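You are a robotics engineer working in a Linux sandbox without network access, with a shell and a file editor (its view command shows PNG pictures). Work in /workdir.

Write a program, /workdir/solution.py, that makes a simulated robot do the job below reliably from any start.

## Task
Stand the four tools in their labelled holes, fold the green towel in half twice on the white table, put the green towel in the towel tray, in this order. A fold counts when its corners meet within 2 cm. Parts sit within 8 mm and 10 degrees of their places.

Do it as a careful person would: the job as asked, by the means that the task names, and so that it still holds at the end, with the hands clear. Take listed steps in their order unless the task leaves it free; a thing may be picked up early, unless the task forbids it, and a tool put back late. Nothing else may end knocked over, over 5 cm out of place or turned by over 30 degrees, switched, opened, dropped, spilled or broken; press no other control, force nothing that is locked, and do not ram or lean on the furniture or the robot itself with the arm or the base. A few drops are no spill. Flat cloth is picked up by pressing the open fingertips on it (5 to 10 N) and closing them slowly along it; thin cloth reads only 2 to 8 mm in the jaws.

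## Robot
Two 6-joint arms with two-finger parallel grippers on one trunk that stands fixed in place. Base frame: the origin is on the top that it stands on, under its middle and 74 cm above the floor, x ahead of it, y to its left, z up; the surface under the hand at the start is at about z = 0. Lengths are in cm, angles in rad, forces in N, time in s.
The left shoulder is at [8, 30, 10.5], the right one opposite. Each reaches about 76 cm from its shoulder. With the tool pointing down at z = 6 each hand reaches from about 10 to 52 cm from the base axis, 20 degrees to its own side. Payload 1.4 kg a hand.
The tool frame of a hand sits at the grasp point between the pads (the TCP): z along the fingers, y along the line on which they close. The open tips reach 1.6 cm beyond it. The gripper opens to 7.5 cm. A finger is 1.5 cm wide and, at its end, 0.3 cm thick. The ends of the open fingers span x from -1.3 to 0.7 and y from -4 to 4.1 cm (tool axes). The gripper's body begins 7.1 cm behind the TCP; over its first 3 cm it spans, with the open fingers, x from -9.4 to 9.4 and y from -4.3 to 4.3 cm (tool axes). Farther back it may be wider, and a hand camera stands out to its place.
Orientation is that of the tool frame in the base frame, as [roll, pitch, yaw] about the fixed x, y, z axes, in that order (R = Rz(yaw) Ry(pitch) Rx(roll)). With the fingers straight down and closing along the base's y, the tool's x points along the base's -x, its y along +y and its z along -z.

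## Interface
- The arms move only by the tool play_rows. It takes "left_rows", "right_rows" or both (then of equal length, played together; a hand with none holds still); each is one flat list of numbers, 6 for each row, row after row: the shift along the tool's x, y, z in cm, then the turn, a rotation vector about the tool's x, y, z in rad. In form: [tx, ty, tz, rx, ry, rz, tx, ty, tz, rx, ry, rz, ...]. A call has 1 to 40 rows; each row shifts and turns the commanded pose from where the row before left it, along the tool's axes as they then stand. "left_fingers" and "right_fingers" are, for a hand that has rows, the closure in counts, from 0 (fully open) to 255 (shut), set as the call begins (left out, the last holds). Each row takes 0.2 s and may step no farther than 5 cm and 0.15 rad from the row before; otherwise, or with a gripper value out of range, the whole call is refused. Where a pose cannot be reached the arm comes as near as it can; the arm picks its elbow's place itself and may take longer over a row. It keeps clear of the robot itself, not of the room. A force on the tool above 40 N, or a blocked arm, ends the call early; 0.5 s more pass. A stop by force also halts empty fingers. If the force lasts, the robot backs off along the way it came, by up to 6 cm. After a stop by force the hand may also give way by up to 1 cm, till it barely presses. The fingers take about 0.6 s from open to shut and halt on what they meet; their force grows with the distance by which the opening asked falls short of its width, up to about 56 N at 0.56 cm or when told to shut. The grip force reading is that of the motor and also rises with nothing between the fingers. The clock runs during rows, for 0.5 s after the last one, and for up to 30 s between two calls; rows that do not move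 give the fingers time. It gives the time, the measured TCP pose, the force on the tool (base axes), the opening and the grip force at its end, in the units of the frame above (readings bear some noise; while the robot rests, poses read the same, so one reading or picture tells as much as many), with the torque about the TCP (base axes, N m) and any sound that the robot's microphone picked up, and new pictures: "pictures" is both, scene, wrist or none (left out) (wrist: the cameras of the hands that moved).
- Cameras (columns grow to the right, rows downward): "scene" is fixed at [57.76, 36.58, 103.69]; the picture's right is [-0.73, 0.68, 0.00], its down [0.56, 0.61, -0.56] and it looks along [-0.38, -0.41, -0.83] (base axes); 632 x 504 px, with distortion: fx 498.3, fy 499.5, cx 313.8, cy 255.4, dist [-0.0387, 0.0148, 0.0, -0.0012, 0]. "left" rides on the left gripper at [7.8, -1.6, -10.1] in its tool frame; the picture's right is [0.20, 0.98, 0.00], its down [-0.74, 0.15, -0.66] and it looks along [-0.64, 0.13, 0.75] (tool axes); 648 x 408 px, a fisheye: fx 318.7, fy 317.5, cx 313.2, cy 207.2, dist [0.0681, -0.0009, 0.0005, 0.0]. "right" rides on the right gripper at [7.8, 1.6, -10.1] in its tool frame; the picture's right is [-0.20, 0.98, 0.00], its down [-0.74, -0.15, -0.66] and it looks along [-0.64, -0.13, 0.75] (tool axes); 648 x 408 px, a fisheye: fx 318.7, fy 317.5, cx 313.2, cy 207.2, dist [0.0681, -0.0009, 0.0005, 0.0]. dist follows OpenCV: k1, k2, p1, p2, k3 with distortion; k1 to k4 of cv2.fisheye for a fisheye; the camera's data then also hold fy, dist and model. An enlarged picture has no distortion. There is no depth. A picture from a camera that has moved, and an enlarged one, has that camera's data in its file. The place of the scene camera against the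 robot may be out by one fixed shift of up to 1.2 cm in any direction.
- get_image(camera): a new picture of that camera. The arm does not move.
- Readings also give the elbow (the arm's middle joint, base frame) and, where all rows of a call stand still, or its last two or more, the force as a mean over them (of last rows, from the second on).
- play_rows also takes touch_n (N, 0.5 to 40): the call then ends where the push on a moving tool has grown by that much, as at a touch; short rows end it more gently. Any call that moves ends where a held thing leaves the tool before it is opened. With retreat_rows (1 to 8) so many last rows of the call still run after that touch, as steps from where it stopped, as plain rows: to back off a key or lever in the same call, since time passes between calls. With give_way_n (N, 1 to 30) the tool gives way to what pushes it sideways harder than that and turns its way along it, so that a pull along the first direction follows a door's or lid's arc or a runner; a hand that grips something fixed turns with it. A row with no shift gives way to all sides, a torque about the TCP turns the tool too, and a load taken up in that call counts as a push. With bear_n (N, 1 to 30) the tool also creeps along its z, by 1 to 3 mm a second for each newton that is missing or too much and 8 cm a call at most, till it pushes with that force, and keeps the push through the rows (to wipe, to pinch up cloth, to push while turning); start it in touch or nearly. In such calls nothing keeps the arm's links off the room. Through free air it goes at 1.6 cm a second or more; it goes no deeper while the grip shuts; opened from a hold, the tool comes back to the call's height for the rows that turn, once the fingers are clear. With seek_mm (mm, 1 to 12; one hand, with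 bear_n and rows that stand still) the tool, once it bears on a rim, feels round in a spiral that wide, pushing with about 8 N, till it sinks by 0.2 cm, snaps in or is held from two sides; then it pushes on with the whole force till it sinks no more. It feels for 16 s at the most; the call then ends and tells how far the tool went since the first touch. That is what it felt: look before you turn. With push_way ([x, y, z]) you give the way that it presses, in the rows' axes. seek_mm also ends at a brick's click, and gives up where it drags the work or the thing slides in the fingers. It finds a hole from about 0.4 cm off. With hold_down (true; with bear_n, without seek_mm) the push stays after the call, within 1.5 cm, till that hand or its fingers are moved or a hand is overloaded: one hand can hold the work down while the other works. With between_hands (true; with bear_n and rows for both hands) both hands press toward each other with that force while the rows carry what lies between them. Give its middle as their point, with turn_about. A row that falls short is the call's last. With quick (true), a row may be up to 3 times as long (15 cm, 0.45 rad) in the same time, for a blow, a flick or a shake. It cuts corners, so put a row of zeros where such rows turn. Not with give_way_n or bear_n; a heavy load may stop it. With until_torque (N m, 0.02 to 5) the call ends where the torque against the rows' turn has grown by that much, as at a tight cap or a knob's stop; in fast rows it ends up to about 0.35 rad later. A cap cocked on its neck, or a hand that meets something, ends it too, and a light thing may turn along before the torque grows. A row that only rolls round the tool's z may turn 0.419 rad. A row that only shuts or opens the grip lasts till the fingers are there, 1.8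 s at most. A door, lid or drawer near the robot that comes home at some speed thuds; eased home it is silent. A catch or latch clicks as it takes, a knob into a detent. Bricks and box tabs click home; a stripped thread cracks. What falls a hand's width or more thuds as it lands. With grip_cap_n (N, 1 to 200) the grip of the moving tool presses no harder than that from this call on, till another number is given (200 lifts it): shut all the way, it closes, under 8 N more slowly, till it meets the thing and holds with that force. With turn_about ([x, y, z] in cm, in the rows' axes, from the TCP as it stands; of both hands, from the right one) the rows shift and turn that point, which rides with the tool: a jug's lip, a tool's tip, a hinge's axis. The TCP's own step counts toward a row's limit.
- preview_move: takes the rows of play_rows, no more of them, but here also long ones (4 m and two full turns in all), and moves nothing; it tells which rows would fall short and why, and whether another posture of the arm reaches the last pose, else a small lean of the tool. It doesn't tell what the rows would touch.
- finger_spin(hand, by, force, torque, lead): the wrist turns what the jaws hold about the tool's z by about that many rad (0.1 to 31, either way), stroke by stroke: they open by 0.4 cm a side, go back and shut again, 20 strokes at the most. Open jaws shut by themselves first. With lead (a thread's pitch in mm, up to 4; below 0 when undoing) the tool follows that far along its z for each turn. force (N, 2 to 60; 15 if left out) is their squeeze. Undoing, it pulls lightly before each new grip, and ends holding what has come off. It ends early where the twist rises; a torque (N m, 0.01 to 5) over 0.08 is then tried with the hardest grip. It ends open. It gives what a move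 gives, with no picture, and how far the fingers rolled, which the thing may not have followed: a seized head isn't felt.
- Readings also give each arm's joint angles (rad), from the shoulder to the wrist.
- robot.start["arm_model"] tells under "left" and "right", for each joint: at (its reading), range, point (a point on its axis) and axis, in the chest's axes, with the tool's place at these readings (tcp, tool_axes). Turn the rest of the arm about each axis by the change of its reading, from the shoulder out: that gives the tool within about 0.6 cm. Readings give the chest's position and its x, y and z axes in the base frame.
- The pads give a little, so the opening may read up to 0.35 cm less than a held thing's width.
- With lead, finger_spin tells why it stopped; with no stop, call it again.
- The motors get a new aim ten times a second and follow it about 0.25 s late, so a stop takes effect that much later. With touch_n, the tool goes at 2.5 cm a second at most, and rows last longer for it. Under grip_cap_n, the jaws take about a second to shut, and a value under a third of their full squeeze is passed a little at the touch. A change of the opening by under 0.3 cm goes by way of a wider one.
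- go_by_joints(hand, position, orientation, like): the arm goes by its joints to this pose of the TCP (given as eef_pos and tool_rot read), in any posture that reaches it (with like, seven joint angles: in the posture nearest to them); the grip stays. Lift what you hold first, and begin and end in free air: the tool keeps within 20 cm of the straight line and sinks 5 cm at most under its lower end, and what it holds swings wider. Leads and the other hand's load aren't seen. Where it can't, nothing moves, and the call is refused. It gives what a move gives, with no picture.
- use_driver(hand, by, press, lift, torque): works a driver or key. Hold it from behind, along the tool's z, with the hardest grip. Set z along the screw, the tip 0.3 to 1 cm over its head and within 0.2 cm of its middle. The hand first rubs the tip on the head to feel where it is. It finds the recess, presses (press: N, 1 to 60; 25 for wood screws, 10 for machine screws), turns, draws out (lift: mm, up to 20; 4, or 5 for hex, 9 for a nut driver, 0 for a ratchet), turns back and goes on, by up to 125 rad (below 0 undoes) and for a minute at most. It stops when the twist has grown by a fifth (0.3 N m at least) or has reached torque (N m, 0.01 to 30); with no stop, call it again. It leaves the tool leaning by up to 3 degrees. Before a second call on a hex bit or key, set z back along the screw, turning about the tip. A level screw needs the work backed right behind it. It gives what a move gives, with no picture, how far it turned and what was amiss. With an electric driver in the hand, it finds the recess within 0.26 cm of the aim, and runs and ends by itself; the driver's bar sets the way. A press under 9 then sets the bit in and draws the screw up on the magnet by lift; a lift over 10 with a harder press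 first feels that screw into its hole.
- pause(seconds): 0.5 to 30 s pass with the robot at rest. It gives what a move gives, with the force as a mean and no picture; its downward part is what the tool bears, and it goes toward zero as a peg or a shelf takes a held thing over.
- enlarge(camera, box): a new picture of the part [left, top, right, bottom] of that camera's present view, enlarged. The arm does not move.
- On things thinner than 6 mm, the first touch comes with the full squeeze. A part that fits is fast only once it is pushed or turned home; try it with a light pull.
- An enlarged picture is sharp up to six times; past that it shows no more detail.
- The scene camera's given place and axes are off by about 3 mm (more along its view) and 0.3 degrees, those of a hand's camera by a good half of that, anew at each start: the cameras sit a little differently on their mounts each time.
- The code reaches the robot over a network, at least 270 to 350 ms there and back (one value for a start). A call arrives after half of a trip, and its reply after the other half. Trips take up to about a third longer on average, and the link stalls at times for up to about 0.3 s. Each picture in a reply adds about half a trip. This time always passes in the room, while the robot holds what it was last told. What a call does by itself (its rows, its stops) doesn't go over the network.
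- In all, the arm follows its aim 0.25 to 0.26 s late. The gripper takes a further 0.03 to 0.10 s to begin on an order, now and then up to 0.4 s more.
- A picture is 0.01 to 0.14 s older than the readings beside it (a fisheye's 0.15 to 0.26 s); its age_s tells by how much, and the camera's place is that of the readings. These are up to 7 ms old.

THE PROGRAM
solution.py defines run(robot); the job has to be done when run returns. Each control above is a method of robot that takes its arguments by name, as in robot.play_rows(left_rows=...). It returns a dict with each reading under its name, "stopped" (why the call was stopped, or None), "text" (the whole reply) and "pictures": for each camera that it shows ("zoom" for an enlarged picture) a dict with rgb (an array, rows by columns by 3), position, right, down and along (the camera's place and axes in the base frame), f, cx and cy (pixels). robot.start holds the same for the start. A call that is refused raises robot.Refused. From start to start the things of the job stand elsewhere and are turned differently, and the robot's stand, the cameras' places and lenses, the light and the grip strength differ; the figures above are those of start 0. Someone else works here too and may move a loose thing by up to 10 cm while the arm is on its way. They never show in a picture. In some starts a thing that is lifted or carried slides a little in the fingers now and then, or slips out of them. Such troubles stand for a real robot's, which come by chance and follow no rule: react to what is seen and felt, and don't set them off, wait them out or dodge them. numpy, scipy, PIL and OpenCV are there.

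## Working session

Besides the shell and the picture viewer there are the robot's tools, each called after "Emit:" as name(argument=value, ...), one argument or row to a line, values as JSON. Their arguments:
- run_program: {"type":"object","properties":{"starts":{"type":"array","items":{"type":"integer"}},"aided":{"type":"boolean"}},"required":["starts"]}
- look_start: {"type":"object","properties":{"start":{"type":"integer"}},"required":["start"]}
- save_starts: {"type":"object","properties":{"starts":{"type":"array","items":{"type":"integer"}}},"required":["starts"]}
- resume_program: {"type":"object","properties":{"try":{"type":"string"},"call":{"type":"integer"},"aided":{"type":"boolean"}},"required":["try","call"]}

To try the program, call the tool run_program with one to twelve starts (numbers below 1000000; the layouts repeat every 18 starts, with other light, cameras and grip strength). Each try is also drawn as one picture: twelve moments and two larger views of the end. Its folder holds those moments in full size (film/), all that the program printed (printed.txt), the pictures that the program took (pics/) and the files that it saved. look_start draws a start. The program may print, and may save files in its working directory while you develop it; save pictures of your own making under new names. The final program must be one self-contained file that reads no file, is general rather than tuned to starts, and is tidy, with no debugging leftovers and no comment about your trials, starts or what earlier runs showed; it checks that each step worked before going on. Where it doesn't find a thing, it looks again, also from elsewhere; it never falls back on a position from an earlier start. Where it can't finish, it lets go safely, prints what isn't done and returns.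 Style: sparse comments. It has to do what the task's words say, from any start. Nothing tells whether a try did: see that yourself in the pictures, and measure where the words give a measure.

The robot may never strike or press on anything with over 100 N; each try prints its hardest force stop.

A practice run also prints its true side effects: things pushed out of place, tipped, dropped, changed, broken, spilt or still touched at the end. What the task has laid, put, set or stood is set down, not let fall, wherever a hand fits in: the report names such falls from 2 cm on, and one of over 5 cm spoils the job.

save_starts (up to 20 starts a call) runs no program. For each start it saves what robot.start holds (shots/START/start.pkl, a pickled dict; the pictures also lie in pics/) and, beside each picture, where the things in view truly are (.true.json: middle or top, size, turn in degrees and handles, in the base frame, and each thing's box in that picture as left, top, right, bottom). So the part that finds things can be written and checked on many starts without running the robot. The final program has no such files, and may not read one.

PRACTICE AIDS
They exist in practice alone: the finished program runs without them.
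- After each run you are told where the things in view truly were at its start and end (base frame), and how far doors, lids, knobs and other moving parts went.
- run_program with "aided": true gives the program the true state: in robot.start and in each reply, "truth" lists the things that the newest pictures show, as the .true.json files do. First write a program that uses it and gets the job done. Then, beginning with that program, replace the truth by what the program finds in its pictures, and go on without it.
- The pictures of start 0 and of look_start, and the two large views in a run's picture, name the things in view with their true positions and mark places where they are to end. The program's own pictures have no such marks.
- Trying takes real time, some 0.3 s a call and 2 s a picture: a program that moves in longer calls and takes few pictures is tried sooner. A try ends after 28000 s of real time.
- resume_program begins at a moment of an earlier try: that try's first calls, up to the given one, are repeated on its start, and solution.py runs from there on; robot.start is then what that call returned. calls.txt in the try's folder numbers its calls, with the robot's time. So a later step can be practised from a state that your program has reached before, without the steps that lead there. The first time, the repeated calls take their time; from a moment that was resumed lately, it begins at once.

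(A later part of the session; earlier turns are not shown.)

```bash
cd /workdir && cat src/80_towel.py
```

```text
WORK_AREA = Map([18, -50], [50, 6], 5.0).points()
TRAIL_START, TRAIL_WAY = vec(23, -3, 0), heading(-1.38)
HEM = 2.5
# Of each fold: the distance from the crease to the lowest layer's edge, and the radius of the crease.
FIRST_FOLD, SECOND_FOLD = (14.7, 0.6), (19.7, 1.2)


def hanging_length(view, tip):
    """How far below the fingertip the hanging towel ends."""
    found = blobs(green_in(view) > 0.5, 200)
    if not found:
        raise Failed("the lifted towel is not to be seen")
    rays = view.rays(pixels_of(found[0]))
    ranges = rays[:, :2] @ (tip - view.pos)[:2] / (rays[:, :2] ** 2).sum(1)
    return tip[2] - view.pos[2] - (ranges * rays[:, 2]).min()


def crease_distances(shape, corners, way, fold):
    """How far the crease lies behind each of the two corners; None if it is hidden."""
    width, radius = fold
    parts = np.linspace(0.1, 0.9, 25)
    edge = corners[0] + parts[:, None] * (corners[1] - corners[0])
    starts = edge - (width - 3) * way
    crease = shape.rim_from(starts, -way)
    seen = (shape.depth(starts) > 0) & ~shape.view.hides(crease)
    if seen.sum() < 3:
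        return None
    slope = (shape.view.pos - crease) @ way / shape.view.pos[2]
    distances = (edge - crease) @ way - radius * (np.hypot(1, slope) + slope - 1)
    terms = np.vstack([np.c_[1 - parts, parts][seen], [0.05, -0.05]])
    note("  crease", seen.sum(), distances[seen][::3]) if VERBOSE else 0
    return np.linalg.lstsq(terms, np.r_[distances[seen], 0], rcond=None)[0]


class TowelJob:
    """Each step looks whether the towel lies as the step before should have left it, and declines if it does not."""

    def __init__(self, rig):
        self.rig, self.left, self.right = rig, rig.left, rig.right
        self.hands, self.fixtures = Hands(rig), []
        self.steps = [self.lay_by_diagonal, self.lay_by_edge, self.fold_once, self.fold_twice, self.put_away,
                      self.lies_in_tray]
        self.stage, self.tries = 2, [0] * len(self.steps)
        self.tray = None

    def run(self, fixtures):
        self.fixtures = fixtures
        for _ in range(28):
            try:
                self.advance(self.survey())
            except Failed as problem:
                print("Trying again:", problem)
                self.hands.let_go()
            if self.stage == len(self.steps):
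                return

    def undone(self):
        return ["the towel is not folded twice"] * (self.stage < 4) + ["the folded towel is not in the tray"] * (self.stage < 6)

    def advance(self, shape):
        show(shape)  #DEV
        while True:
            self.tries[self.stage] += 1
            dev_stage(self)  #DEV
            if (self.stage == 0 or self.tries[self.stage] <= 4) and self.steps[self.stage](shape):
                break
            self.stage -= 1
        self.stage += 1

    def survey(self):
        """Finds the towel and the tray, with the free arms out of the way."""
        rig, hands, spots = self.rig, self.hands, WORK_AREA
        for attempt in range(3):
            hands.obstacles = self.fixtures + ([] if self.tray is None else [block(self.tray, TRAY)])
            for arm in rig.arms:
                if arm not in hands.holding:
                    rig.stand_aside(arm, spots, hands.around(arm), always=not attempt)
            view = rig.scene_view()
            self.tray, shape = find_tray(view) or self.tray, find_towel(view)
            if shape is None:
                spots = Map(TABLE_LOW + [35 * attempt, 0], TABLE_HIGH - [35 * (attempt == 0), 0], 7.0).points()
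                continue
            spots = shape.rim[::12]
            if attempt or hands.holding or not view.hides(spots).any():
                hands.obstacles = self.fixtures + ([] if self.tray is None else [block(self.tray, TRAY)])
                return self.close_up(spots)
        raise Failed("the towel is not to be seen")

    def close_up(self, spots):
        shape = find_towel(self.rig.zoom(np.vstack([spots + 4 * quadrant for quadrant in QUADRANTS])))
        if shape is None:
            raise Failed("the towel is not to be seen")
        return shape

    def trail(self):
        """Lets the towel hang from the right hand and draws its lowest part, a corner, onto the table."""
        hands, arm = self.hands, self.right
        hands.carry({arm: [tip_of(arm) + 8 * UP, TRAIL_START + (TOWEL_DIAGONAL + 3) * UP]}, {arm: 1.0}, step=3.0, rest=3)
        length = np.clip(hanging_length(self.rig.scene_view(), tip_of(arm)), 20, TOWEL_DIAGONAL - 3)
        note("hangs", length, Cs())
        height = min(length / 2, length - 15)
        arc = ((0, length + 5), (9, length - 3), (length - height + 8, height))
        hands.carry({arm: [TRAIL_START + out * TRAIL_WAY + up * UP for out, up in arc]}, {arm: -0.3})
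        return length

    def trailing_corner(self):
        shape, tip = self.survey(), tip_of(self.right)
        show(shape)  #DEV
        hanging = rod(at(tip, 0), shape.view.on_level(shape.view.project(tip), 0), 8.0)
        corners = [corner for corner in shape.corners() if not self.hands.holding or hanging(corner.pos) > 0]
        if not corners:
            raise Failed("no corner shows")
        return shape, min(corners, key=lambda corner: corner.pos @ TRAIL_WAY + 3 * abs(corner.angle - 1.5))

    def at_corner(self, arm, corner):
        """With the finger plates facing outward if that can be, as they would catch more cloth otherwise."""
        yaws = bearing(-corner.inward) + vec(0, 0.3, -0.3, 0.6, -0.6, np.pi, 2.8, -2.8, 2.5, -2.5)
        return self.hands.feasible(arm, corner.inset(2.0), yaws, 4.5, corner.inset(1.5))

    def lay_by_diagonal(self, shape):
        """Hung from anywhere, the towel's lowest point is a corner; hung from that, it is the opposite one."""
        hands, left, right = self.hands, self.left, self.right
        self.tries[1:] = [0] * (len(self.steps) - 1)
        corners = sorted(shape.corners(3.0), key=lambda corner: corner.angle)
        options = [(arm, corner) for arm in (right, left) for corner in corners if self.at_corner(arm, corner)]
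        if not options:
            raise Failed("the towel is out of reach")
        arm, corner = options[(self.tries[0] - 1) % min(len(options), 3)]
        hands.pinch(shape, {arm: self.at_corner(arm, corner)})
        if arm is left:
            hands.carry({left: [tip_of(left) + 40 * UP, vec(28, -12, 40), vec(28, -12, 6)]})
            hands.release()
            return True
        for attempt in range(4):
            if self.trail() > TOWEL_LONG - 2 and attempt:
                shape, corner = self.trailing_corner()
                if self.at_corner(left, corner):
                    hands.pinch(shape, {left: self.at_corner(left, corner)})
                    return self.lay_taut()
            hands.carry({right: [at(tip_of(right) + 4 * TRAIL_WAY, 4)]})
            hands.release()
            shape, corner = self.trailing_corner()
            if attempt == 3 or not self.at_corner(right, corner):
                break
            hands.pinch(shape, {right: self.at_corner(right, corner)})
        raise Failed("the towel does not come apart")

    def lay_taut(self):
        hands, left, right = self.hands, self.left, self.right
        along, way, end, drop = heading(-1.29), heading(np.pi + 0.2), vec(14, 1, 0), 21
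        start = end - (drop + 4) * way + (drop + 2) * UP
        hands.hang({left: start, right: start + min(norm(tip_of(left) - tip_of(right)), 36) * along},
                   dict.fromkeys(self.rig.arms, bearing(along)))
        hands.carry({right: [start + (TOWEL_DIAGONAL - 3.6) * along]}, step=0.5, touch_n=5)
        span = norm(tip_of(left) - tip_of(right))
        note("span", span, right.force, Cs())
        hands.lay({left: end, right: end + span * along}, None, way, drop)
        hands.release()
        return True

    def along_edge(self, edge, swerve=0.0, shift=0.0):
        """A pinch near either end of the edge, with the ridges along it; None if one of them is out of reach."""
        pinches = {}
        for arm, corner, side in ((self.left, edge.left, 1), (self.right, edge.right, -1)):
            point = corner.pos + 1.9 * side * edge.along + (HEM + shift) * edge.inward if corner.square else corner.inset(2.9)
            yaws = bearing(side * edge.along) + side * np.linspace(0, swerve, 7)
            pinches[arm] = self.hands.feasible(arm, point, yaws, 3.4 if corner.square else 4.5, corner.inset(1.5))
        return pinches if all(pinches.values()) else None

    def lay_by_edge(self, shape):
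        """Folded on its diagonal, the towel shows two flaps. The upper one has the long edge that can be seen."""
        hands, left, right = self.hands, self.left, self.right
        edges = [edge for edge in shape.edges(TOWEL_LONG, 4.5) if shape.area > 0.48 * TOWEL_AREA
                 and (edge.left.square and edge.free[:8].all() or edge.right.square and edge.free[-8:].all())]
        note("flaps", [(e.left.pos[:2], e.right.pos[:2], round(shape.seam(e), 4), round(unit(shape.view.pos - e.middle) @ e.inward, 2)) for e in edges])
        edges.sort(key=lambda edge: -edge.clean - 2 - 0.1 * edge.inward[0] if edge.free.all()
                   else -shape.seam(edge) - 0.01 * unit(shape.view.pos - edge.middle) @ edge.inward)
        edge = next((edge for edge in edges if self.along_edge(edge, 0.6)), None)
        if edge is None:
            return False
        spots = hands.pinch(shape, self.along_edge(edge, 0.6))
        along, end = heading(-1.48), vec(42.5 if edge.inward[0] < 0 else 20.5, 1.5, 0)
        ends = {left: end, right: end + (norm(spots[left] - spots[right]) + 0.6) * along}
        yaws = {left: bearing(along), right: bearing(-along)}
        if edge.inward[0] < 0:
            hands.lay(ends, yaws, np.cross(UP, along), TOWEL_SHORT - 3, 1.5, 2.0)
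        else:
            hands.draw_in({arm: end + 7 * (AHEAD + UP) for arm, end in ends.items()}, yaws)
        hands.spread({arm: Pinch(ends[arm], yaws[arm], 3.4, None) for arm in ends}, dict.fromkeys(ends, 0.0))
        return True

    def turn_over(self, shape, corners, ends, way, fold):
        """Draws the raised half over the lying one, toward its corners, until the crease is in the middle, and lets go."""
        hands, (width, radius) = self.hands, fold
        ends = {arm: end + (hands.levels[arm] + radius + 0.8) * UP for arm, end in ends.items()}
        nearest = {arm: np.argmin(cdist([end], corners)) for arm, end in ends.items()}
        offsets = dict.fromkeys(ends, 0.0)
        for back in (8, 4):
            hands.carry({arm: [end + offsets[arm] - back * way + (back - 2.5) * UP] for arm, end in ends.items()}, rest=1)
            for arm in ends:
                with suppress(Failed):
                    offsets[arm] = hands.offset(arm, shape, corners[nearest[arm]])
        ends = {arm: end + offsets[arm] - 1.6 * way for arm, end in ends.items()}
        hands.carry({arm: [end] for arm, end in ends.items()}, step=0.6)
        for attempt in range(3):
            distances = crease_distances(self.close_up(np.vstack([corners, corners - width * way])), corners, way, fold)
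            note("crease", distances, [tip_of(arm) for arm in ends], Cs())
            pulls = np.full(2, 1.6 * (attempt == 0)) if distances is None else np.clip(1.8 * (distances - width), 0, 2.5)
            if max(pulls[nearest[arm]] for arm in ends) < 0.25:
                break
            ends = {arm: end + pulls[nearest[arm]] * way for arm, end in ends.items()}
            hands.carry({arm: [end] for arm, end in ends.items()}, step=0.6)
        hands.release(3.0)

    def approach(self, shape, ends, corners, way):
        """Draws the raised half toward the corners of the lying one, and tells how far the readings are off there."""
        hands, offsets = self.hands, dict.fromkeys(ends, 0.0)
        for back, height in ((8, 7), (4, 3.5)):
            hands.carry({arm: [end + offsets[arm] - back * way + (hands.levels[arm] + height) * UP]
                         for arm, end in ends.items()}, rest=1)
            for arm in ends:
                with suppress(Failed):
                    offsets[arm] = hands.offset(arm, shape, corners[arm])
        return offsets

    def far_edge(self, shape):
        edge = max(shape.edges(TOWEL_LONG, 2.0), key=lambda edge: edge.middle[0], default=None)
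        return edge if edge and edge.clean and edge.inward[0] < -0.7 else None

    def fold_once(self, shape):
        """Hangs the towel by its far edge, lays its lower half down and brings the upper half forward onto that."""
        hands, left, right = self.hands, self.left, self.right
        edge = self.far_edge(shape)
        if not (edge and shape.area > 0.66 * TOWEL_AREA and self.along_edge(edge)):
            return False
        spots = hands.pinch(shape, self.along_edge(edge))
        along, end = heading(-1.52), vec(23, 1, 11.5)
        ends = {left: end, right: end + (norm(spots[left] - spots[right]) + 0.6) * along}
        hands.draw_in(ends, {left: bearing(along), right: bearing(-along)})
        shape = self.close_up(np.array([at(end + x * AHEAD, 0) for end in ends.values() for x in (4, 22)]))
        show(shape)  #DEV
        edge = self.far_edge(shape)
        pinches = edge and self.along_edge(edge, shift=0.6)
        if not pinches:
            hands.carry({arm: [at(end + 8 * AHEAD, 2)] for arm, end in ends.items()})
            raise Failed("the towel's lower edge does not lie straight")
        offsets = self.approach(shape, {arm: pinch.point for arm, pinch in pinches.items()},
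                                {arm: pinch.corner for arm, pinch in pinches.items()}, -edge.inward)
        hands.carry({arm: [pinch.point + offsets[arm] + (hands.levels[arm] + 2.4) * UP] for arm, pinch in pinches.items()}, step=0.8)
        hands.spread(pinches, offsets)
        return True

    def fold_twice(self, shape):
        """Takes the strip by the middle of its right end and turns that end onto the left one."""
        hands, right, strip = self.hands, self.right, Oblong(shape)
        way = strip.leftward
        widths = crease_distances(shape, np.array([strip.corner(1, 1), strip.corner(1, -1)]), strip.ahead, FIRST_FOLD)
        note("strip?", strip.size, strip.fill, widths, cdiff())
        if not (strip.fill > 0.88 and abs(strip.size[1] - TOWEL_LONG - 0.5) < 2 and abs(strip.size[0] - 15) < 2):
            return False
        corner = strip.corner(1, -1)
        pinch = Pinch(corner - 5.6 * strip.ahead + 1.7 * way, bearing(strip.ahead), 5.6, corner)
        if not hands.stance(right, pinch):
            return False
        spot = hands.pinch(shape, {right: pinch})[right]
        hands.carry({right: [spot + 3.5 * way + 7 * UP, spot + 15 * way + 15 * UP]}, rest=1)
        far_end = np.array([strip.corner(1, 1), strip.corner(-1, 1)])
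        shape = self.close_up(np.vstack([far_end, far_end - 10 * way]))
        starts = np.linspace(*far_end, 12)[2:7]
        far_end += np.median((shape.rim_from(starts - 6 * way, way) - starts) @ way) * way
        note("far end", far_end[:, :2].ravel(), Cs())
        end = far_end[0] + (spot - corner) @ strip.ahead * strip.ahead - 3.0 * way
        self.turn_over(shape, far_end, {right: end}, way, SECOND_FOLD)
        return True

    def put_away(self, shape):
        """Takes all four layers by their open end, so that the corners stay together, and lays them into the tray."""
        hands, left, pack = self.hands, self.left, Oblong(shape)
        note("pack?", pack.size, pack.fill, *spread4())
        if not (pack.fill > 0.85 and abs(pack.size[1] - 20) < 2 and abs(pack.size[0] - 15.5) < 2.5):
            return False
        corner = pack.corner(1, 1)
        pinch = Pinch(corner - 6.3 * pack.ahead - 2.0 * pack.leftward, bearing(pack.ahead), 5.6, corner)
        if not hands.stance(left, pinch):
            return False
        if self.tray is None:
            raise Failed("the tray is not to be seen")
        spot = hands.pinch(shape, {left: pinch})[left]
        note("held", Cs())
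        drop = SECOND_FOLD[0] - 3.5
        hands.carry({left: [spot - 3 * pack.leftward + 8 * UP, spot - 8 * pack.leftward + (drop + TRAY_HEIGHT + 4) * UP]})
        self.tray = find_tray(self.rig.scene_view()) or self.tray
        way = self.tray.rot[:, 0]
        end = self.tray.to_world([drop - SECOND_FOLD[0] / 2, -0.7, TRAY_FLOOR])
        hands.carry({left: [at(end - drop * way, tip_of(left)[2])]}, {left: bearing(way) - np.pi / 2})
        hands.lay({left: end}, None, way, drop, drag=0.5, low=0.3)
        hands.release(3.0)
        return True

    def lies_in_tray(self, shape):
        pack = Oblong(shape)
        note("tray?", abs(self.tray.to_local(shape.rim)).max(0), pack.size, pack.fill, *spread4())
        return True
```

```bash
cd /workdir && cat src/70_hands.py
```

```text
TIP, AHEAD = vec(0.2, 0, 1.6), heading(0)
PINCH_PRESS_N, EMPTY = 8, 0.1


def tip_of(arm):
    return arm.pose.to_world(TIP)


def hand_at(point, yaw, tilt=0.0):
    rot = pointing(yaw, tilt)
    return Pose(point - rot @ TIP, rot)


def drawn_back(pose, height):
    """The hand moved along its fingers until its tips are at this height."""
    return pose.moved(pose.rot[:, 2] * (height - pose.to_world(TIP)[2]) / pose.rot[2, 2])


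def reaching(arm, point, yaw):
    """The hand with its fingertips at the point, tipped outward as far as it has to be; None if out of reach."""
    outward = bearing(point - arm.base)
    pose = hand_at(point, outward + np.clip(wrap(yaw - outward), -1.9, 1.9))
    return arm.eased(pose, 0.06, TIP, heading(yaw)) or arm.eased(pose, 0.06, TIP)


class Pinch:
    """A place to pinch the cloth, aimed by a corner near it. The ridge that it raises runs along the hand's yaw."""

    def __init__(self, point, yaw, jaws, corner):
        self.point, self.yaw, self.jaws, self.corner = point, wrap(yaw), jaws, corner


class Hands:
    """Pinches, moves and releases cloth."""

    def __init__(self, rig):
        self.rig, self.obstacles, self.holding = rig, [], set()
        self.levels, self.yaws, self.leans = (dict.fromkeys(rig.arms, 0.0) for _ in range(3))

    def other(self, arm):
        return self.rig.left if arm is self.rig.right else self.rig.right

    def around(self, arm):
        centres, radii = all_balls(self.other(arm), self.other(arm).pose)
        return self.obstacles + [lambda points: (cdist(points, centres) - radii).min(1) - 1.0]

    def stance(self, arm, pinch, offset=0.0, spare=0.14):
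        """The most upright hand that has both fingertips on the table at the pinch; None if there is none."""
        space = Space(arm, self.obstacles, pinch.jaws)
        for tilt in sorted(np.linspace(-0.45, 0.45, 31), key=abs):
            pose = hand_at(pinch.point + offset, pinch.yaw, tilt)
            if min(arm.margin(pose), arm.margin(pose.raised(1.5)), space.room(pose.moved(0.6 * UP - offset))) > spare:
                return pose
        return None

    def feasible(self, arm, point, yaws, jaws, corner):
        """The pinch with the first of the yaws that the arm can take; None if there is none."""
        options = (Pinch(point, yaw, jaws, corner) for yaw in yaws)
        return next((option for option in options if self.stance(arm, option)), None)

    def offset(self, arm, shape, corner):
        """How far the arm's readings are off near a corner of the towel, judged by the hand's own camera."""
        offset = shape.offset_in(self.rig.hand_view(arm), corner, self.levels[arm] + 0.1)
        if offset is None:
            raise Failed("the towel is no longer as it was")
        return offset

    def pinch(self, shape, pinches):
        """Takes the cloth and tells where the fingers came down on it."""
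        for arm, pinch in pinches.items():
            self.yaws[arm], self.leans[arm] = pinch.yaw, 0.0
            space = Space(arm, self.around(arm), max(pinch.jaws, arm.opening))
            self.rig.travel(space, reaching(arm, pinch.point + 5 * UP, pinch.yaw), jaws=pinch.jaws, rest=1)
        eased = self.press(pinches, {arm: self.offset(arm, shape, pinch.corner) for arm, pinch in pinches.items()})
        self.level_fingers(pinches)
        self.levels.update({arm: np.clip(tip_of(arm)[2] - 0.1, -1.2, 1.2) for arm in pinches})
        spots = {arm: at(tip_of(arm) - self.offset(arm, shape, pinch.corner), 0) for arm, pinch in pinches.items()}
        self.stay(pinches, rest=3, bear_n=PINCH_PRESS_N, jaws=0, grip_cap_n=7)
        note("shut", [(arm.name, arm.opening, (spots[arm] - pinches[arm].point)[:2], self.levels[arm], self.leans[arm]) for arm in pinches])
        self.stay(pinches, jaws=0, grip_cap_n=200)
        self.holding |= set(pinches)
        self.ease_off(eased)
        note("gripped", [arm.opening for arm in pinches], Cs())
        self.check_hold()
        return spots

    def press(self, pinches, offsets):
        """Presses the fingertips down. Gives for each hand the step that takes the strain off its joints again."""
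        aims = {arm: self.stance(arm, pinch, offsets[arm], 0.05) for arm, pinch in pinches.items()}
        if not all(aims.values()):
            raise Failed("the towel is out of reach")
        aims = {arm: aim.turned(turn(self.leans[arm] * heading(pinches[arm].yaw)), aim.to_world(TIP)) for arm, aim in aims.items()}
        aims = {arm: drawn_back(aim.raised(self.levels[arm]), self.levels[arm] + 1.4) for arm, aim in aims.items()}
        braces = {arm: arm.braced(aim, PINCH_PRESS_N) for arm, aim in aims.items()}
        self.rig.move({arm: [aim] for arm, aim in aims.items()}, step=1.2)
        self.rig.settle(aims, 0.15)
        self.rig.move({arm: [aim] * 4 + [aim.toward(drawn_back(braces[arm], aim.to_world(TIP)[2]), part)
                                         for part in np.linspace(0, 1, 8)] for arm, aim in aims.items()},
                      rest=2, bear_n=PINCH_PRESS_N)
        return {arm: Pose(aim.pos - braces[arm].pos + UP, aim.rot @ braces[arm].rot.T) for arm, aim in aims.items()}

    def ease_off(self, steps):
        self.rig.move({arm: [Pose(arm.pose.pos + step.pos, step.rot @ arm.pose.rot)] for arm, step in steps.items()}, step=1.2)

    def spread(self, pinches, offsets):
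        """Lets go by undoing the pinch, since cloth that is merely dropped keeps the ridge."""
        eased = self.press(pinches, offsets)
        dev_look(self, pinches, "pressed")  #DEV
        self.holding = set()
        self.stay(pinches, rest=3, bear_n=PINCH_PRESS_N, jaws={arm: pinch.jaws - 0.2 for arm, pinch in pinches.items()})
        dev_look(self, pinches, "spread")  #DEV
        self.ease_off(eased)
        self.carry({arm: [tip_of(arm) + 5 * UP] for arm in pinches}, rest=1)
        dev_look(self, pinches, "lifted")  #DEV

    def level_fingers(self, arms):
        """Leans each pressing hand until its torque shows that both fingertips bear."""
        leans = dict.fromkeys(arms, 0.0)
        for _ in range(9):
            goals = {}
            for arm in arms:
                ridge = heading(self.yaws[arm])
                torque = arm.torque - np.cross(tip_of(arm) - arm.pose.pos, arm.force) / 100
                share = 200 * (torque @ ridge) / (arm.opening * max(arm.force[2], 4))
                if abs(share) > 0.5 and not 0 < abs(leans[arm]) < 0.012:
                    leans[arm] = np.sign(share) * (abs(leans[arm]) / (2 if share * leans[arm] < 0 else 1) or 0.035)
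                    goals[arm] = arm.pose.turned(turn(leans[arm] * ridge), tip_of(arm))
                    self.leans[arm] += leans[arm]
            if not goals:
                return
            self.rig.move({arm: [goals.get(arm, arm.pose)] for arm in arms}, rest=2, bear_n=PINCH_PRESS_N)

    def check_hold(self):
        for arm in self.holding:
            if arm.opening < EMPTY:
                raise Failed(f"the {arm.name} hand does not hold the towel")

    def stay(self, arms, **options):
        return self.rig.move({arm: [arm.pose] for arm in arms}, **options)

    def carry(self, tracks, yaws=None, step=2.0, **options):
        """Moves the fingertips through the points in step with each other, turning the hands on the way."""
        tracks = {arm: np.array([tip_of(arm), *points]) for arm, points in tracks.items()}
        run = np.r_[0, np.cumsum(np.max([np.linalg.norm(np.diff(t, axis=0), axis=1) for t in tracks.values()], 0))]
        marks = np.linspace(0, run[-1], int(run[-1] / step) + 2)
        paths = {}
        for arm, track in tracks.items():
            points = np.transpose([np.interp(marks, run, axis) for axis in track.T])
            angles = np.linspace(self.yaws[arm], (yaws or self.yaws)[arm], len(marks))
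            paths[arm] = [reaching(arm, point, yaw) for point, yaw in zip(points[1:], angles[1:])]
            if not all(paths[arm]):
                raise Failed(f"the {arm.name} hand cannot reach far enough")
        self.yaws.update(yaws or {})
        reply = self.rig.move(paths, step=1.5 * step, **options)
        self.check_hold()
        if reply["stopped"] and "touch_n" not in options:
            raise Failed(reply["stopped"].split(";")[0])

    def lay(self, ends, yaws, way, drop, drag=4.0, low=0.3):
        """Lets the cloth hang, drop cm long, and draws it down onto the table along way, with the hands bound for ends."""
        profile = [(drop + drag, drop + 2), (drop - 5, drop - 4), (3, 3.5), (0, 2.2), (0, low)]
        tracks = {arm: [end - back * way + (self.levels[arm] + height) * UP for back, height in profile]
                  for arm, end in ends.items()}
        self.hang({arm: track[0] for arm, track in tracks.items()}, yaws)
        self.carry({arm: track[1:3] for arm, track in tracks.items()})
        self.carry({arm: track[3:] for arm, track in tracks.items()}, step=0.6)

    def draw_in(self, ends, yaws):
        """Lets the towel hang before the table and draws it in over the edge, which unrolls its lower hem."""
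        beyond = (TABLE_HIGH[0] + 5 - min(end[0] for end in ends.values())) * AHEAD
        self.hang({arm: at(end + beyond, TOWEL_SHORT - 3) for arm, end in ends.items()}, yaws)
        self.carry({arm: [at(end + beyond, 16), at(end + beyond - 7 * AHEAD, 13), end] for arm, end in ends.items()}, rest=1)

    def hang(self, points, yaws):
        self.carry({arm: [at(tip_of(arm), max(tip_of(arm)[2], point[2] / 3)), point] for arm, point in points.items()},
                   yaws, rest=3)
        note("hanging", [arm.opening for arm in points], Cs())
        if VERBOSE: self.rig.zoom(box_corners(np.mean(list(points.values()), 0) * [1, 1, 0.5], [10, 12 * len(points), 15]))  #DEV

    def release(self, jaws=4.5):
        arms, self.holding = [arm for arm in self.rig.arms if arm in self.holding], set()
        if arms:
            self.stay(arms, jaws=jaws, rest=2)
            self.carry({arm: [tip_of(arm) + 6 * UP] for arm in arms})

    def let_go(self):
        """Lowers whatever is still held onto the table, opens and lifts the hands."""
        held = [arm for arm in self.rig.arms if arm in self.holding and arm.opening >= EMPTY and tip_of(arm)[2] > 3]
        self.holding = set()
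        with suppress(Failed):
            spots = {arm: at(np.clip(tip_of(arm), [26, -30, 0], [32, -8, 0]), 2) for arm in held}
            if held:
                self.carry({arm: [at(spot, tip_of(arm)[2]), spot] for arm, spot in spots.items()})
        with suppress(Failed):
            self.holding = {arm for arm in self.rig.arms if arm.opening < 1.5 or tip_of(arm)[2] < 3}
            self.release()
```

```bash
cd /workdir && cat src/60_cloth.py src/30_rig.py src/90_run.py src/00_head.py
```

```text
TOWEL_SHORT, TOWEL_LONG = 28.0, 38.5
TOWEL_DIAGONAL, TOWEL_AREA = np.hypot(TOWEL_SHORT, TOWEL_LONG), TOWEL_SHORT * TOWEL_LONG
TABLE = Map(TABLE_LOW, TABLE_HIGH + [3, 0], 0.2)


def green_in(view):
    return (grown(colour_mask(view, "green"), 3) & colour_mask(view, "green", 0.8)).astype(np.float32)


class Corner:
    def __init__(self, pos, inward, angle):
        self.pos, self.inward, self.angle = pos, inward, angle
        self.square = abs(angle - np.pi / 2) < 0.35

    def inset(self, distance):
        return self.pos + distance * self.inward


class Edge:
    """The straight line between two corners of the outline, from the left one to the right one."""

    def __init__(self, shape, ends):
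        self.right, self.left = sorted(ends, key=lambda corner: corner.pos[1])
        self.middle, self.length = (self.left.pos + self.right.pos) / 2, norm(self.right.pos - self.left.pos)
        self.along = unit(self.right.pos - self.left.pos)
        self.inward = np.cross(UP, self.along) * np.sign(np.cross(UP, self.along) @ (shape.middle - self.middle))
        self.line = np.linspace(self.left.pos, self.right.pos, 40)
        self.free = shape.depth(self.line) < 1.6
        self.clean = self.free.all() and self.left.square and self.right.square and abs(self.length - TOWEL_LONG) < 2


class Shape:
    """The towel's outline on the table."""

    def __init__(self, view, mask):
        self.view, self.mask = view, mask
        inside, outside = (np.maximum(ndimage.distance_transform_edt(part) - 0.5, 0) for part in (mask, ~mask))
        self.depths = ndimage.gaussian_filter((inside - outside) * TABLE.cell, 0.8)
        self.area = mask.sum() * TABLE.cell ** 2
        self.middle = at(TABLE.xy[mask].mean(0), 0)
        rim = ndimage.gaussian_filter1d(TABLE.low + outline(mask)[:, ::-1] * TABLE.cell, 1.0, axis=0, mode="wrap")
        run = np.r_[0, np.cumsum(np.linalg.norm(np.diff(rim, axis=0), axis=1))]
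        steps = np.arange(0, run[-1], 0.2)
        self.rim = np.c_[np.interp(steps, run, rim[:, 0]), np.interp(steps, run, rim[:, 1]), 0 * steps]

    def corners(self, widest=2.4):
        """The outline's outward bends, each with the angle between its sides."""
        before, after = (unit(np.roll(self.rim, steps, 0) - self.rim) for steps in (18, -18))
        angles = np.arccos(np.clip((before * after).sum(1), -1, 1))
        sharpest = np.flatnonzero((angles == ndimage.minimum_filter1d(angles, 25, mode="wrap")) & (angles < widest))
        found = [Corner(self.rim[i], unit(before[i] + after[i]), angles[i]) for i in sharpest]
        return [corner for corner in found if self.depth(corner.inset(0.7)) > 0]

    def depth(self, points):
        """How far inside the outline the points are."""
        cells = TABLE.cells(points)
        return ndimage.map_coordinates(self.depths, cells.reshape(-1, 2).T, order=1, mode="nearest").reshape(cells.shape[:-1])

    def edges(self, length, slack):
        found = [Edge(self, ends) for ends in combinations(self.corners(), 2)]
        return [edge for edge in found if abs(edge.length - length) < slack and self.depth(edge.line).min() > -2.5]

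    def rim_from(self, starts, way):
        """Where the outline is crossed on the way out from these points."""
        tracks = starts[:, None] + np.arange(0, 45, 0.05)[:, None] * way
        return tracks[np.arange(len(starts)), np.argmin(self.depth(tracks) > 0, 1)]

    def seam(self, edge):
        """How plainly a dark line follows the edge where it crosses the cloth."""
        band = np.linspace(edge.left.pos, edge.right.pos, 300)[:, None] + np.linspace(-2, 2, 61)[:, None] * edge.inward
        shade = np.log(sample(self.view.rgb[..., 1].astype(np.float32), self.view.project(band)) + 8)
        groove = ndimage.gaussian_filter(shade, (4, 4)) - ndimage.gaussian_filter(shade, (4, 1))
        inside = self.depth(band) > 1.0
        return float((groove * inside).max(1)[inside[:, 30]].mean()) if inside[:, 30].any() else 0.0

    def offset_in(self, view, point, level, slack=2.5):
        """How far off the outline around the point appears in a hand's picture, or None if it looks different."""
        near = Map(point - 4 - slack, point + 4 + slack, 0.1)
        margin = int(slack / near.cell)
        known = near.picture(view, level, (~view.blind).astype(np.float32))
        seen = (2 * near.picture(view, level, green_in(view)) - 1) * known
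        expected = 2 * sample(self.mask.astype(np.float32), TABLE.cells(near.xy)[..., ::-1]) - 1
        weight = np.exp(-((near.xy - point[:2]) ** 2).sum(-1) / 18).astype(np.float32)
        inner = np.s_[margin:-margin, margin:-margin]
        match = cv2.matchTemplate(seen, (expected * weight)[inner], cv2.TM_CCORR)
        match /= cv2.matchTemplate(known, weight[inner], cv2.TM_CCORR) + 1
        shifts = (np.moveaxis(np.indices(match.shape), 0, -1) - margin) * near.cell
        best = np.unravel_index(np.argmax(match - 0.003 * (shifts ** 2).sum(-1)), match.shape)
        note("match", shifts[best], match[best])
        return at(shifts[best], 0) if match[best] > 0.68 and abs(shifts[best]).max() < slack - 0.15 else None


class Oblong:
    """The rectangle around an outline, with its axes nearest to those of the base."""

    def __init__(self, shape):
        middle, _, degrees = cv2.minAreaRect(shape.rim[:, :2].astype(np.float32))
        self.shape, self.pose = shape, Pose(at(middle, 0), turn(UP * wrap(np.radians(degrees), np.pi / 2)))
        self.ahead, self.leftward, _ = self.pose.rot.T
        self.size = np.ptp(self.pose.to_local(shape.rim), axis=0)
        self.fill = shape.area / self.size[:2].prod()

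    def corner(self, ahead, leftward):
        """Where the straight sides meet in the quarter with these signs."""
        x, y = ahead * self.ahead, leftward * self.leftward
        inner = self.pose.to_world((self.size / 2 - 4) * [ahead, leftward, 0])
        steps = np.linspace(-2, 2, 9)[:, None]
        return inner + sum(way * np.median((self.shape.rim_from(inner + steps * other, way) - inner) @ way)
                           for way, other in ((x, y), (y, x)))


def find_towel(view):
    found = blobs(closed(TABLE.picture(view, 0.2, green_in(view)) > 0.5, 1), 40 / TABLE.cell ** 2)
    return Shape(view, ndimage.binary_fill_holes(found[0])) if found else None


class Arm(Kinematics):
    def __init__(self, name, start):
        super().__init__(start["arm_model"][name])
        self.name = name
        self.read(start)

    def read(self, reply):
        if self.name + "_eef_pos" not in reply:
            return
        rot = Rotation.from_euler("xyz", reply[self.name + "_tool_rot"]).as_matrix()
        self.pose = Pose(reply[self.name + "_eef_pos"], rot)
        self.joints = self.from_reading(reply[self.name + "_joint angles"])
        self.force = np.array(reply.get(self.name + "_mean force", reply[self.name + "_ft_force"]), float)
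        self.torque = np.array(reply[self.name + "_torque"], float)
        self.opening = reply[self.name + "_gripper_width"]


class Rig:
    """The robot, with moves given as poses in the base frame."""

    def __init__(self, robot):
        self.robot = robot
        self.left, self.right = Arm("left", robot.start), Arm("right", robot.start)
        self.arms = (self.left, self.right)
        self.scene = View(robot.start["pictures"]["scene"])

    def call(self, control, **arguments):
        reply = getattr(self.robot, control)(**arguments)
        for arm in self.arms:
            arm.read(reply)
        return reply

    def move(self, paths, step=3.0, swing=0.13, jaws=None, rest=0, **options):
        """Plays one list of poses for each moving arm, at most step cm and swing rad a row."""
        poses = {arm: [arm.pose] for arm in paths}
        for goals in zip(*paths.values()):
            legs = [(poses[arm], poses[arm][-1], goal) for arm, goal in zip(paths, goals)]
            count = int(max(max(norm(b.pos - a.pos) / step, a.angle_to(b) / swing) for _, a, b in legs)) + 1
            for track, a, b in legs:
                track.extend(a.toward(b, (i + 1) / count) for i in range(count))
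        rows = {arm: [[*a.to_local(b.pos), *rotvec(a.rot.T @ b.rot)] for a, b in zip(track, track[1:])]
                + [[0.0] * 6] * rest for arm, track in poses.items()}
        for first in range(0, len(next(iter(rows.values()))), 40):
            for arm in paths:
                options[arm.name + "_rows"] = np.round(rows[arm][first:first + 40], 5).ravel().tolist()
                if jaws is not None:
                    opening = jaws[arm] if isinstance(jaws, dict) else jaws
                    options[arm.name + "_fingers"] = int(round(255 * (1 - opening / FULL_OPENING)))
            reply = self.call("play_rows", **options)
            if reply["stopped"]:
                break
        return reply

    def go(self, arm, *poses, **options):
        return self.move({arm: poses}, **options)

    def settle(self, goals, within=0.08):
        """Takes up the lag of the soft joints."""
        for _ in range(3):
            if max(norm(arm.pose.pos - goal.pos) for arm, goal in goals.items()) > within:
                self.move({arm: [goal] for arm, goal in goals.items()})

    def travel(self, space, goal, **options):
        for _ in range(2):
            reply = self.go(space.arm, *space.route(goal), **options)
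            if reply["stopped"]:
                raise Failed(reply["stopped"].split(";")[0])
            if norm(space.arm.pose.pos - goal.pos) < 1.5:
                return
        raise Failed(f"the {space.arm.name} hand did not arrive")

    def hides(self, arm, pose, points):
        """The share of the points that the arm would hide from the scene camera."""
        centres, radii = all_balls(arm, pose)
        return np.mean([(from_segment(centres, point, self.scene.pos) - radii).min() < 1.5 for point in points])

    def stand_aside(self, arm, points, obstacles=(), always=False):
        """Folds the arm up over its base if that shows the scene camera more of the points."""
        space = Space(arm, obstacles, arm.opening)
        folded = [Pose(arm.base + 15 * heading(yaw) + 18 * UP, pointing(yaw, 0.33)) for yaw in np.linspace(-2, 2, 21)]
        poses = [arm.pose] * (not always) + [pose for pose in folded if space.room(pose) > 2
                                             and not (always and abs(pose.pos[1]) < abs(arm.base[1]) - 1)]
        goal = min(poses, key=lambda pose: self.hides(arm, pose, points) + 0.0003 * norm(pose.pos - arm.pose.pos),
                   default=arm.pose)
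        if norm(goal.pos - arm.pose.pos) > 1.5:
            self.travel(space, goal, step=4.0)

    def hand_view(self, arm):
        view = View(self.call("get_image", camera=arm.name)["pictures"][arm.name])
        view.blind = grown(hand_outline(view, arm), 5)
        return view

    def scene_view(self):
        return self.from_scene(self.call("get_image", camera="scene")["pictures"]["scene"])

    def zoom(self, points):
        """An enlarged scene picture that holds these points."""
        pixels = np.clip(self.scene.project(points), 0, self.scene.size - 1)
        box = [*np.floor(pixels.min(0)), *np.ceil(pixels.max(0))]
        return self.from_scene(self.call("enlarge", camera="scene", box=[int(v) for v in box])["pictures"]["zoom"])

    def from_scene(self, picture):
        view = View(picture)
        view.pos, view.rot = self.scene.pos, self.scene.rot
        hidden = np.zeros(view.blind.shape, np.uint8)
        for arm in self.arms:
            hidden |= grown(hand_outline(view, arm), view.scale(arm.pose.pos))
            for centre, radius in zip(*all_balls(arm, arm.pose)):
                pixel = np.clip(view.project(centre), -9000, 9000).astype(int)
                cv2.circle(hidden, pixel.tolist(), int((radius + 1) * view.scale(centre)), 1, -1)
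        view.blind = hidden > 0
        return view

    def calibrate_scene(self):
        """Corrects the scene camera's place by the arms' drilled base plates."""
        view = self.scene_view()
        sightings = [(arm.base, plate_pixel(view, arm.base)) for arm in self.arms]
        pos, rot = view.pos, view.rot

        def errors(x):
            view.pos, view.rot = pos + 0.7 * x[:3], turn(0.004 * x[3:]) @ rot
            return np.concatenate([x] + [(view.project(base) - seen) / 0.4 for base, seen in sightings
                                         if seen is not None])
        errors(least_squares(errors, np.zeros(6)).x)
        note("scene shift", view.pos - pos, [s is not None for _, s in sightings])
        self.scene = view


def hand_outline(view, arm):
    parts = [finger_points(arm.opening, 1), finger_points(arm.opening, -1), PALM]
    return np.any([view.covered_by(arm.pose.to_world(part)) for part in parts], 0)


def plate_pixel(view, base):
    def band(image):
        image = image.astype(np.float32)
        return cv2.GaussianBlur(image, (0, 0), 1.5) - cv2.GaussianBlur(image, (0, 0), 4)

    area, slack = Map(base - [8, 14.5, 0], base + [8, 14.5, 0], 0.1), 30
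    x, y = np.moveaxis(abs(area.xy - base[:2]), -1, 0)
    light = (x > 3.5) | (y > 10) | (np.hypot(x - 2, abs(y - 7) - 2) < 0.3)
    pattern = (band(light) * (y > 4.3))[slack:-slack, slack:-slack]
    inside = shrunk(area.picture(view, image=np.ones(view.rgb.shape[:2], np.uint8)), 8)
    seen = np.clip(band(np.log(area.picture(view).mean(2) + 10)), -0.2, 0.2) * inside
    _, score, _, (column, row) = cv2.minMaxLoc(cv2.matchTemplate(seen, pattern, cv2.TM_CCORR) / (pattern ** 2).sum())
    return view.project(base + vec(row - slack, column - slack, 0) * area.cell) if score > 0.15 else None



def get_ready(rig):
    rig.move({arm: [arm.eased(arm.pose.raised(height)) for height in (3, 6)] for arm in rig.arms})
    for arm in rig.arms:
        rig.stand_aside(arm, [arm.base + [x, y, 0] for x in (-3, 3) for y in (-9, -6, 6, 9)])
    rig.calibrate_scene()


def run(robot):
    rig = Rig(robot)
    tools, towel = ToolJob(rig), TowelJob(rig)
    try:
        get_ready(rig)
        tools.run()
        note("TOOLS DONE", tools.undone(), [truth_of(tool) for tool in TOOLS])
        if not tools.undone():
            towel.run(tools.obstacles())
    except (Failed, robot.Refused) as problem:
        print("Giving up:", problem)
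    for remark in tools.undone() + towel.undone():
        print("Not done:", remark)
from contextlib import suppress
from itertools import combinations, product, takewhile

import numpy as np
import cv2
from scipy import ndimage
from scipy.optimize import least_squares
from scipy.spatial.distance import cdist
from scipy.spatial.transform import Rotation

UP = np.array([0.0, 0.0, 1.0])


class Failed(Exception):
    pass


def vec(*values):
    return np.array(values, float)


def norm(v):
    return float(np.linalg.norm(v))


def unit(v):
    v = np.asarray(v, float)
    return v / np.maximum(np.linalg.norm(v, axis=-1, keepdims=True), 1e-9)


def at(xy, z):
    return vec(xy[0], xy[1], z)


def heading(angle):
    return vec(np.cos(angle), np.sin(angle), 0)


def bearing(v):
    return float(np.arctan2(v[1], v[0]))


def wrap(angle, period=2 * np.pi):
    return (angle + period / 2) % period - period / 2


def turn(rotvec):
    return cv2.Rodrigues(np.asarray(rotvec, float))[0]


def rotvec(matrix):
    return Rotation.from_matrix(matrix).as_rotvec()
```

```bash
cd /workdir && cat dev/log.py dev/e26.py dev/lm.py dev/sm.py build.py dev/ed.py; ls runs | tail -30
```

```text
import pickle as _pk, time as _tm, os as _os, traceback as _tb
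np.set_printoptions(precision=2, suppress=True, linewidth=200)
TRUTH = {}
class Logged:
    def __init__(self, robot):
        self._r = robot; self.start = robot.start; self.Refused = robot.Refused; self.n = 0
        self.f = open('log.pkl', 'wb'); self._put('start', {}, robot.start); self.clock = 0
    def _put(self, name, kw, r):
        for t in r.get('truth') or []: TRUTH[t['name']] = t
        self.clock = r.get('clock', getattr(self, 'clock', 0))
        rr = dict(r)
        rr['pictures'] = {c: {**p, 'rgb': cv2.imencode('.png', p['rgb'], [cv2.IMWRITE_PNG_COMPRESSION, 1])[1]} for c, p in (r.get('pictures') or {}).items()}
        _pk.dump((self.n, name, kw, rr), self.f); self.f.flush()
    def __getattr__(self, name):
        def f(**kw):
            self.n += 1
            r = getattr(self._r, name)(**kw)
            self._put(name, kw, r)
            short = [l for l in r['text'].split('\n') if 'out of reach' in l or 'sound' in l or 'left the' in l]
            if (r['stopped'] and 'touch_n' not in kw) or short: print('   !', self.n, r['stopped'], short)
            return r
        return f
def note(*a):
    print('[%d %.0fs]' % (ROBOT.n, ROBOT.clock), *[round(float(x), 3) if isinstance(x, (float, np.floating)) else x for x in a])
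def towel_truth():
    t = TRUTH.get('green towel')
    return (t['own_corners'], t['lies_open'], t['top_z']) if t else None
def truth_of(tool):
    for k, t in TRUTH.items():
        if tool.name in k: return t['centre'], t['tilt'], t['foot_top_z'][0]
def dev_setup(robot):
    if 'scene' not in robot.start['pictures']: robot.start['pictures'] = robot.get_image(camera='scene')['pictures']
    rig = Rig(robot)
    if robot.start['clock'] < 1: rig.move({a: [a.eased(a.pose.raised(h)) for h in (3, 6)] for a in rig.arms})
    for a in rig.arms:
        if a.opening > 1.5: rig.stand_aside(a, [a.base + [x, y, 0] for x in (-3, 3) for y in (-9, -6, 6, 9)])
    rig.calibrate_scene()
    return rig
RACK_DEV = [rod([15.5, y, 0], [15.5, y, h], r) for y, h, r in ((-53.2, 10.5, 1.8), (-48.4, 8.5, 1.3), (-43.8, 7, 1), (-39.3, 12.6, 1.2))] + [block(Pose([15.5, -46.45, 0], np.eye(3)), RACK_SOLIDS[1][0])]

def show(s):
    cs = s.corners(); note(round(s.area), [(np.round(c.pos[:2], 1).tolist(), round(np.degrees(c.angle))) for c in cs], towel_truth()); return cs
def dev_hands(rig):
    H = Hands(rig); H.obstacles = RACK_DEV
    for a in rig.arms: H.yaws[a] = a.joints[0] - a.joints[5]
    return H
VERBOSE = False
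def cdiff():
    if not towel_truth(): return ['']
    c = np.array(towel_truth()[0]); return c[1] - c[0], c[2] - c[3], c[3] - c[0], 'max %.1f %.1f' % (cdist(c[:, :2], c[:, :2]).max(), cdist(c, c).max())
COLLECT = False; EXACT = [False]; STOP_AT = None; MAX_HUNTS = 99
class Stop(BaseException): pass
def dev_pics(rig, arms, what):
    if COLLECT and EXACT[0]:
        for a in arms: rig.hand_view(a)
        note('pics', what, [tip_of(a) for a in arms], towel_truth())
        if what == 'shut': EXACT[0] = False
def dev_hover(H, pinches, way, d):
    EXACT[0] = True
    if not COLLECT: return
    for a, p in pinches.items():
        for s in (-1, 1):
            try:
                H.rig.travel(Space(a, H.around(a), 4.5), reaching(a, p.point + s * d * way + 3.5 * UP, p.yaw), jaws=p.jaws, rest=1); H.rig.hand_view(a); note('pics hover', a.name, s)
            except Failed as e: print('hover', e)
def dev_stage(job):
    note('==', job.steps[job.stage].__name__, job.tries)
    if job.stage == STOP_AT or job.tries[0] > MAX_HUNTS or _tm.time() - T0 > MAX_REAL: raise Stop()
def tail(extra=''):
    print(' ' * 1700); print(extra, towel_truth(), cdiff()[-1] if towel_truth() else '')
P = {}
def spread4():
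    if not towel_truth(): return ['']
    c = np.array(towel_truth()[0]); return 'rel', (c - c.mean(0)).round(1).tolist(), 'max %.1f %.1f' % (cdist(c[:, :2], c[:, :2]).max(), cdist(c, c).max())
_note = note
def note(*a):
    import io, contextlib
    b = io.StringIO()
    with contextlib.redirect_stdout(b): _note(*a)
    import re
    print(re.sub(r'(\d\.\d{3})\d+', r'\1', b.getvalue().replace('np.float64', '').replace('array', '').rstrip()))
def C(): return np.array(towel_truth()[0])
def Cs(): return C().round(1).tolist() if towel_truth() else ''
T0 = _tm.time(); MAX_REAL = 2400
def dev_look(H, arms, what):
    if VERBOSE:
        for a in arms: H.rig.hand_view(a)
    note(what, [tip_of(a).round(1).tolist() for a in arms], Cs())
MAX_HUNTS = 3; MAX_REAL = 1500; VERBOSE = True
# lm.py run start cols size n1 n2 ... : montage of logged pictures (log call numbers), cropped round the green; n:cam picks the camera
import sys,cv2,numpy as np,pickle
def pics(run,start):
    out={}
    with open('/workdir/runs/%03d_start%d/log.pkl'%(run,start),'rb') as f:
        while True:
            try: e=pickle.load(f)
            except Exception: break
            if e[3]['pictures']: out[e[0]]=list(e[3]['pictures'].values())[0]['rgb']
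    return out
cols,size=int(sys.argv[1]),int(sys.argv[2]); ims=[]; full=False
for a in sys.argv[3:]:
    if a=='full': full=True; continue
    if a=='crop': full=False; continue
    if '_' in a: run,start=map(int,a.split('_')); P=pics(run,start); continue
    n=max(k for k in P if k<=int(a))
    im=cv2.imdecode(P[n],1)[:,:,::-1].copy(); h=cv2.cvtColor(im,cv2.COLOR_BGR2HSV)
    m=cv2.morphologyEx(((h[...,0]>38)&(h[...,0]<70)&(h[...,1]>80)&(h[...,2]>25)).astype(np.uint8),cv2.MORPH_OPEN,np.ones((9,9)))
    if m.any():
        k,lab,st,_=cv2.connectedComponentsWithStats(cv2.dilate(m,np.ones((15,15)))); m=(lab==1+np.argmax(st[1:,4])).astype(np.uint8)
    x,y,w,hh=cv2.boundingRect(m) if m.any() and not full else (20,20,im.shape[1]-40,im.shape[0]-40)
    W=max(w+40,int((hh+40)*4/3)); s=size/W
    o=cv2.warpAffine(cv2.GaussianBlur(im,(0,0),0.45/s) if s<0.8 else im,np.float32([[s,0,size/2-s*(x+w/2)],[0,s,size*3/8-s*(y+hh/2)]]),(size,size*3//4),flags=cv2.INTER_CUBIC)
    cv2.putText(o,'%d:%d'%(start,n),(4,14),0,0.45,(0,0,255),1); ims.append(o)
while len(ims)%cols: ims.append(np.zeros_like(ims[0]))
cv2.imwrite('/workdir/v/m.png',np.vstack([np.hstack(ims[i:i+cols]) for i in range(0,len(ims),cols)]))
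# compact story of the towel part of each start of a run
import sys,glob,re
for d in sorted(glob.glob('/workdir/runs/%03d_*'%int(sys.argv[1]))):
    if len(sys.argv)>2 and d.split('start')[1] not in sys.argv[2:]: continue
    out=[]; on=False
    for l in open(d+'/notes.txt'):
        m=re.match(r'\[(\d+) \d+s\] (.*)',l); n,t=(m[1],m[2]) if m else ('',l.strip())
        if 'TOOLS DONE' in t or t.startswith('=='): on=True
        if t.startswith('Trying') or t.startswith('Giving'): out.append('<'+t[14:60]+'>')
        if not on: continue
        if t.startswith('=='):
            if out and out[-1].startswith('@'+n+' '): out.pop()
            out.append('@%s %s'%(n,t.split()[1].replace('lay_by_','').upper()))
        elif t.startswith('gripped'): out.append('g'+re.match(r'gripped \[(.*?)\]',t)[1].replace('0.','.').replace(' ',''))
        elif t.startswith('hangs'):
            z=[round(c[2]) for c in eval(t[t.index('['):])] if '[' in t else ''; out.append('h%d:%.0f%s'%(int(n),float(t.split()[1]),str(z).replace(' ','')))
        elif t.startswith('span'): out.append('span%s:%.1f'%(n,float(t.split()[1])))
        elif t.startswith('END'): out.append(t[t.index('max'):] if 'max' in t else t)
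        elif t.startswith('Not done'): out.append('NOTDONE')
    print(d.split('start')[1]+':',' '.join(out)[:1500])
import glob,sys,re
# build.py final | build.py dev [experiment file]
src=''.join(open(f).read() for f in sorted(glob.glob('/workdir/src/*.py')))
if sys.argv[1]=='final':
    src=''.join(l for l in src.splitlines(True) if not re.match(r'\s*note\(',l) and not l.rstrip().endswith('#DEV'))
    src=src.rstrip()+'\n'
else:
    src+=open('/workdir/dev/log.py').read()
    if len(sys.argv)>2: src+='\n'+open(sys.argv[2]).read()
    src+='''
_run = run
def run(robot):
    global ROBOT
    ROBOT = Logged(robot); t = _tm.time()
    import contextlib
    with open('notes.txt', 'w', buffering=1) as f, contextlib.redirect_stdout(f):
        try: _run(ROBOT)
        except Stop: print('STOPPED')
        finally: print('END', *spread4(), 'real time %.0f cpu %.0f' % (_tm.time() - t, _tm.process_time()))
    print(spread4()[-1])
'''
compile(src,'solution.py','exec')
open('/workdir/solution.py','w').write(src)
def sub(f,*pairs):
    p='/workdir/src/'+f; s=open(p).read()
    for a,b in zip(pairs[::2],pairs[1::2]):
        assert s.count(a)==1,(s.count(a),a)
        s=s.replace(a,b)
    open(p,'w').write(s)
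def setdef(f,name,new):
    """replace a function or method by name"""
    import re
    p='/workdir/src/'+f; L=open(p).read().split('\n')
    idx=[i for i,l in enumerate(L) if re.match(r'\s*(def|class) '+name+r'\b',l)]; assert len(idx)==1,(name,idx)
    i=idx[0]; ind=len(L[i])-len(L[i].lstrip()); j=i+1
    while j<len(L) and (not L[j].strip() or len(L[j])-len(L[j].lstrip())>ind): j+=1
    while not L[j-1].strip(): j-=1
    if not new.strip():
        while not L[i-1].strip() and i>0: i-=1
    L[i:j]=new.strip('\n').split('\n') if new.strip() else []
    open(p,'w').write('\n'.join(L))
035_start4
036_start4
037_start4
038_start4
039_start4
040_start4
041_start4
042_start4
043_start4
044_start4
045_start4
046_start4
047_start18
047_start19
047_start20
047_start23
047_start24
047_start28
047_start29
047_start30
048_start18
048_start19
048_start20
048_start23
048_start24
048_start28
048_start29
048_start30
048_start32
048_start35
```

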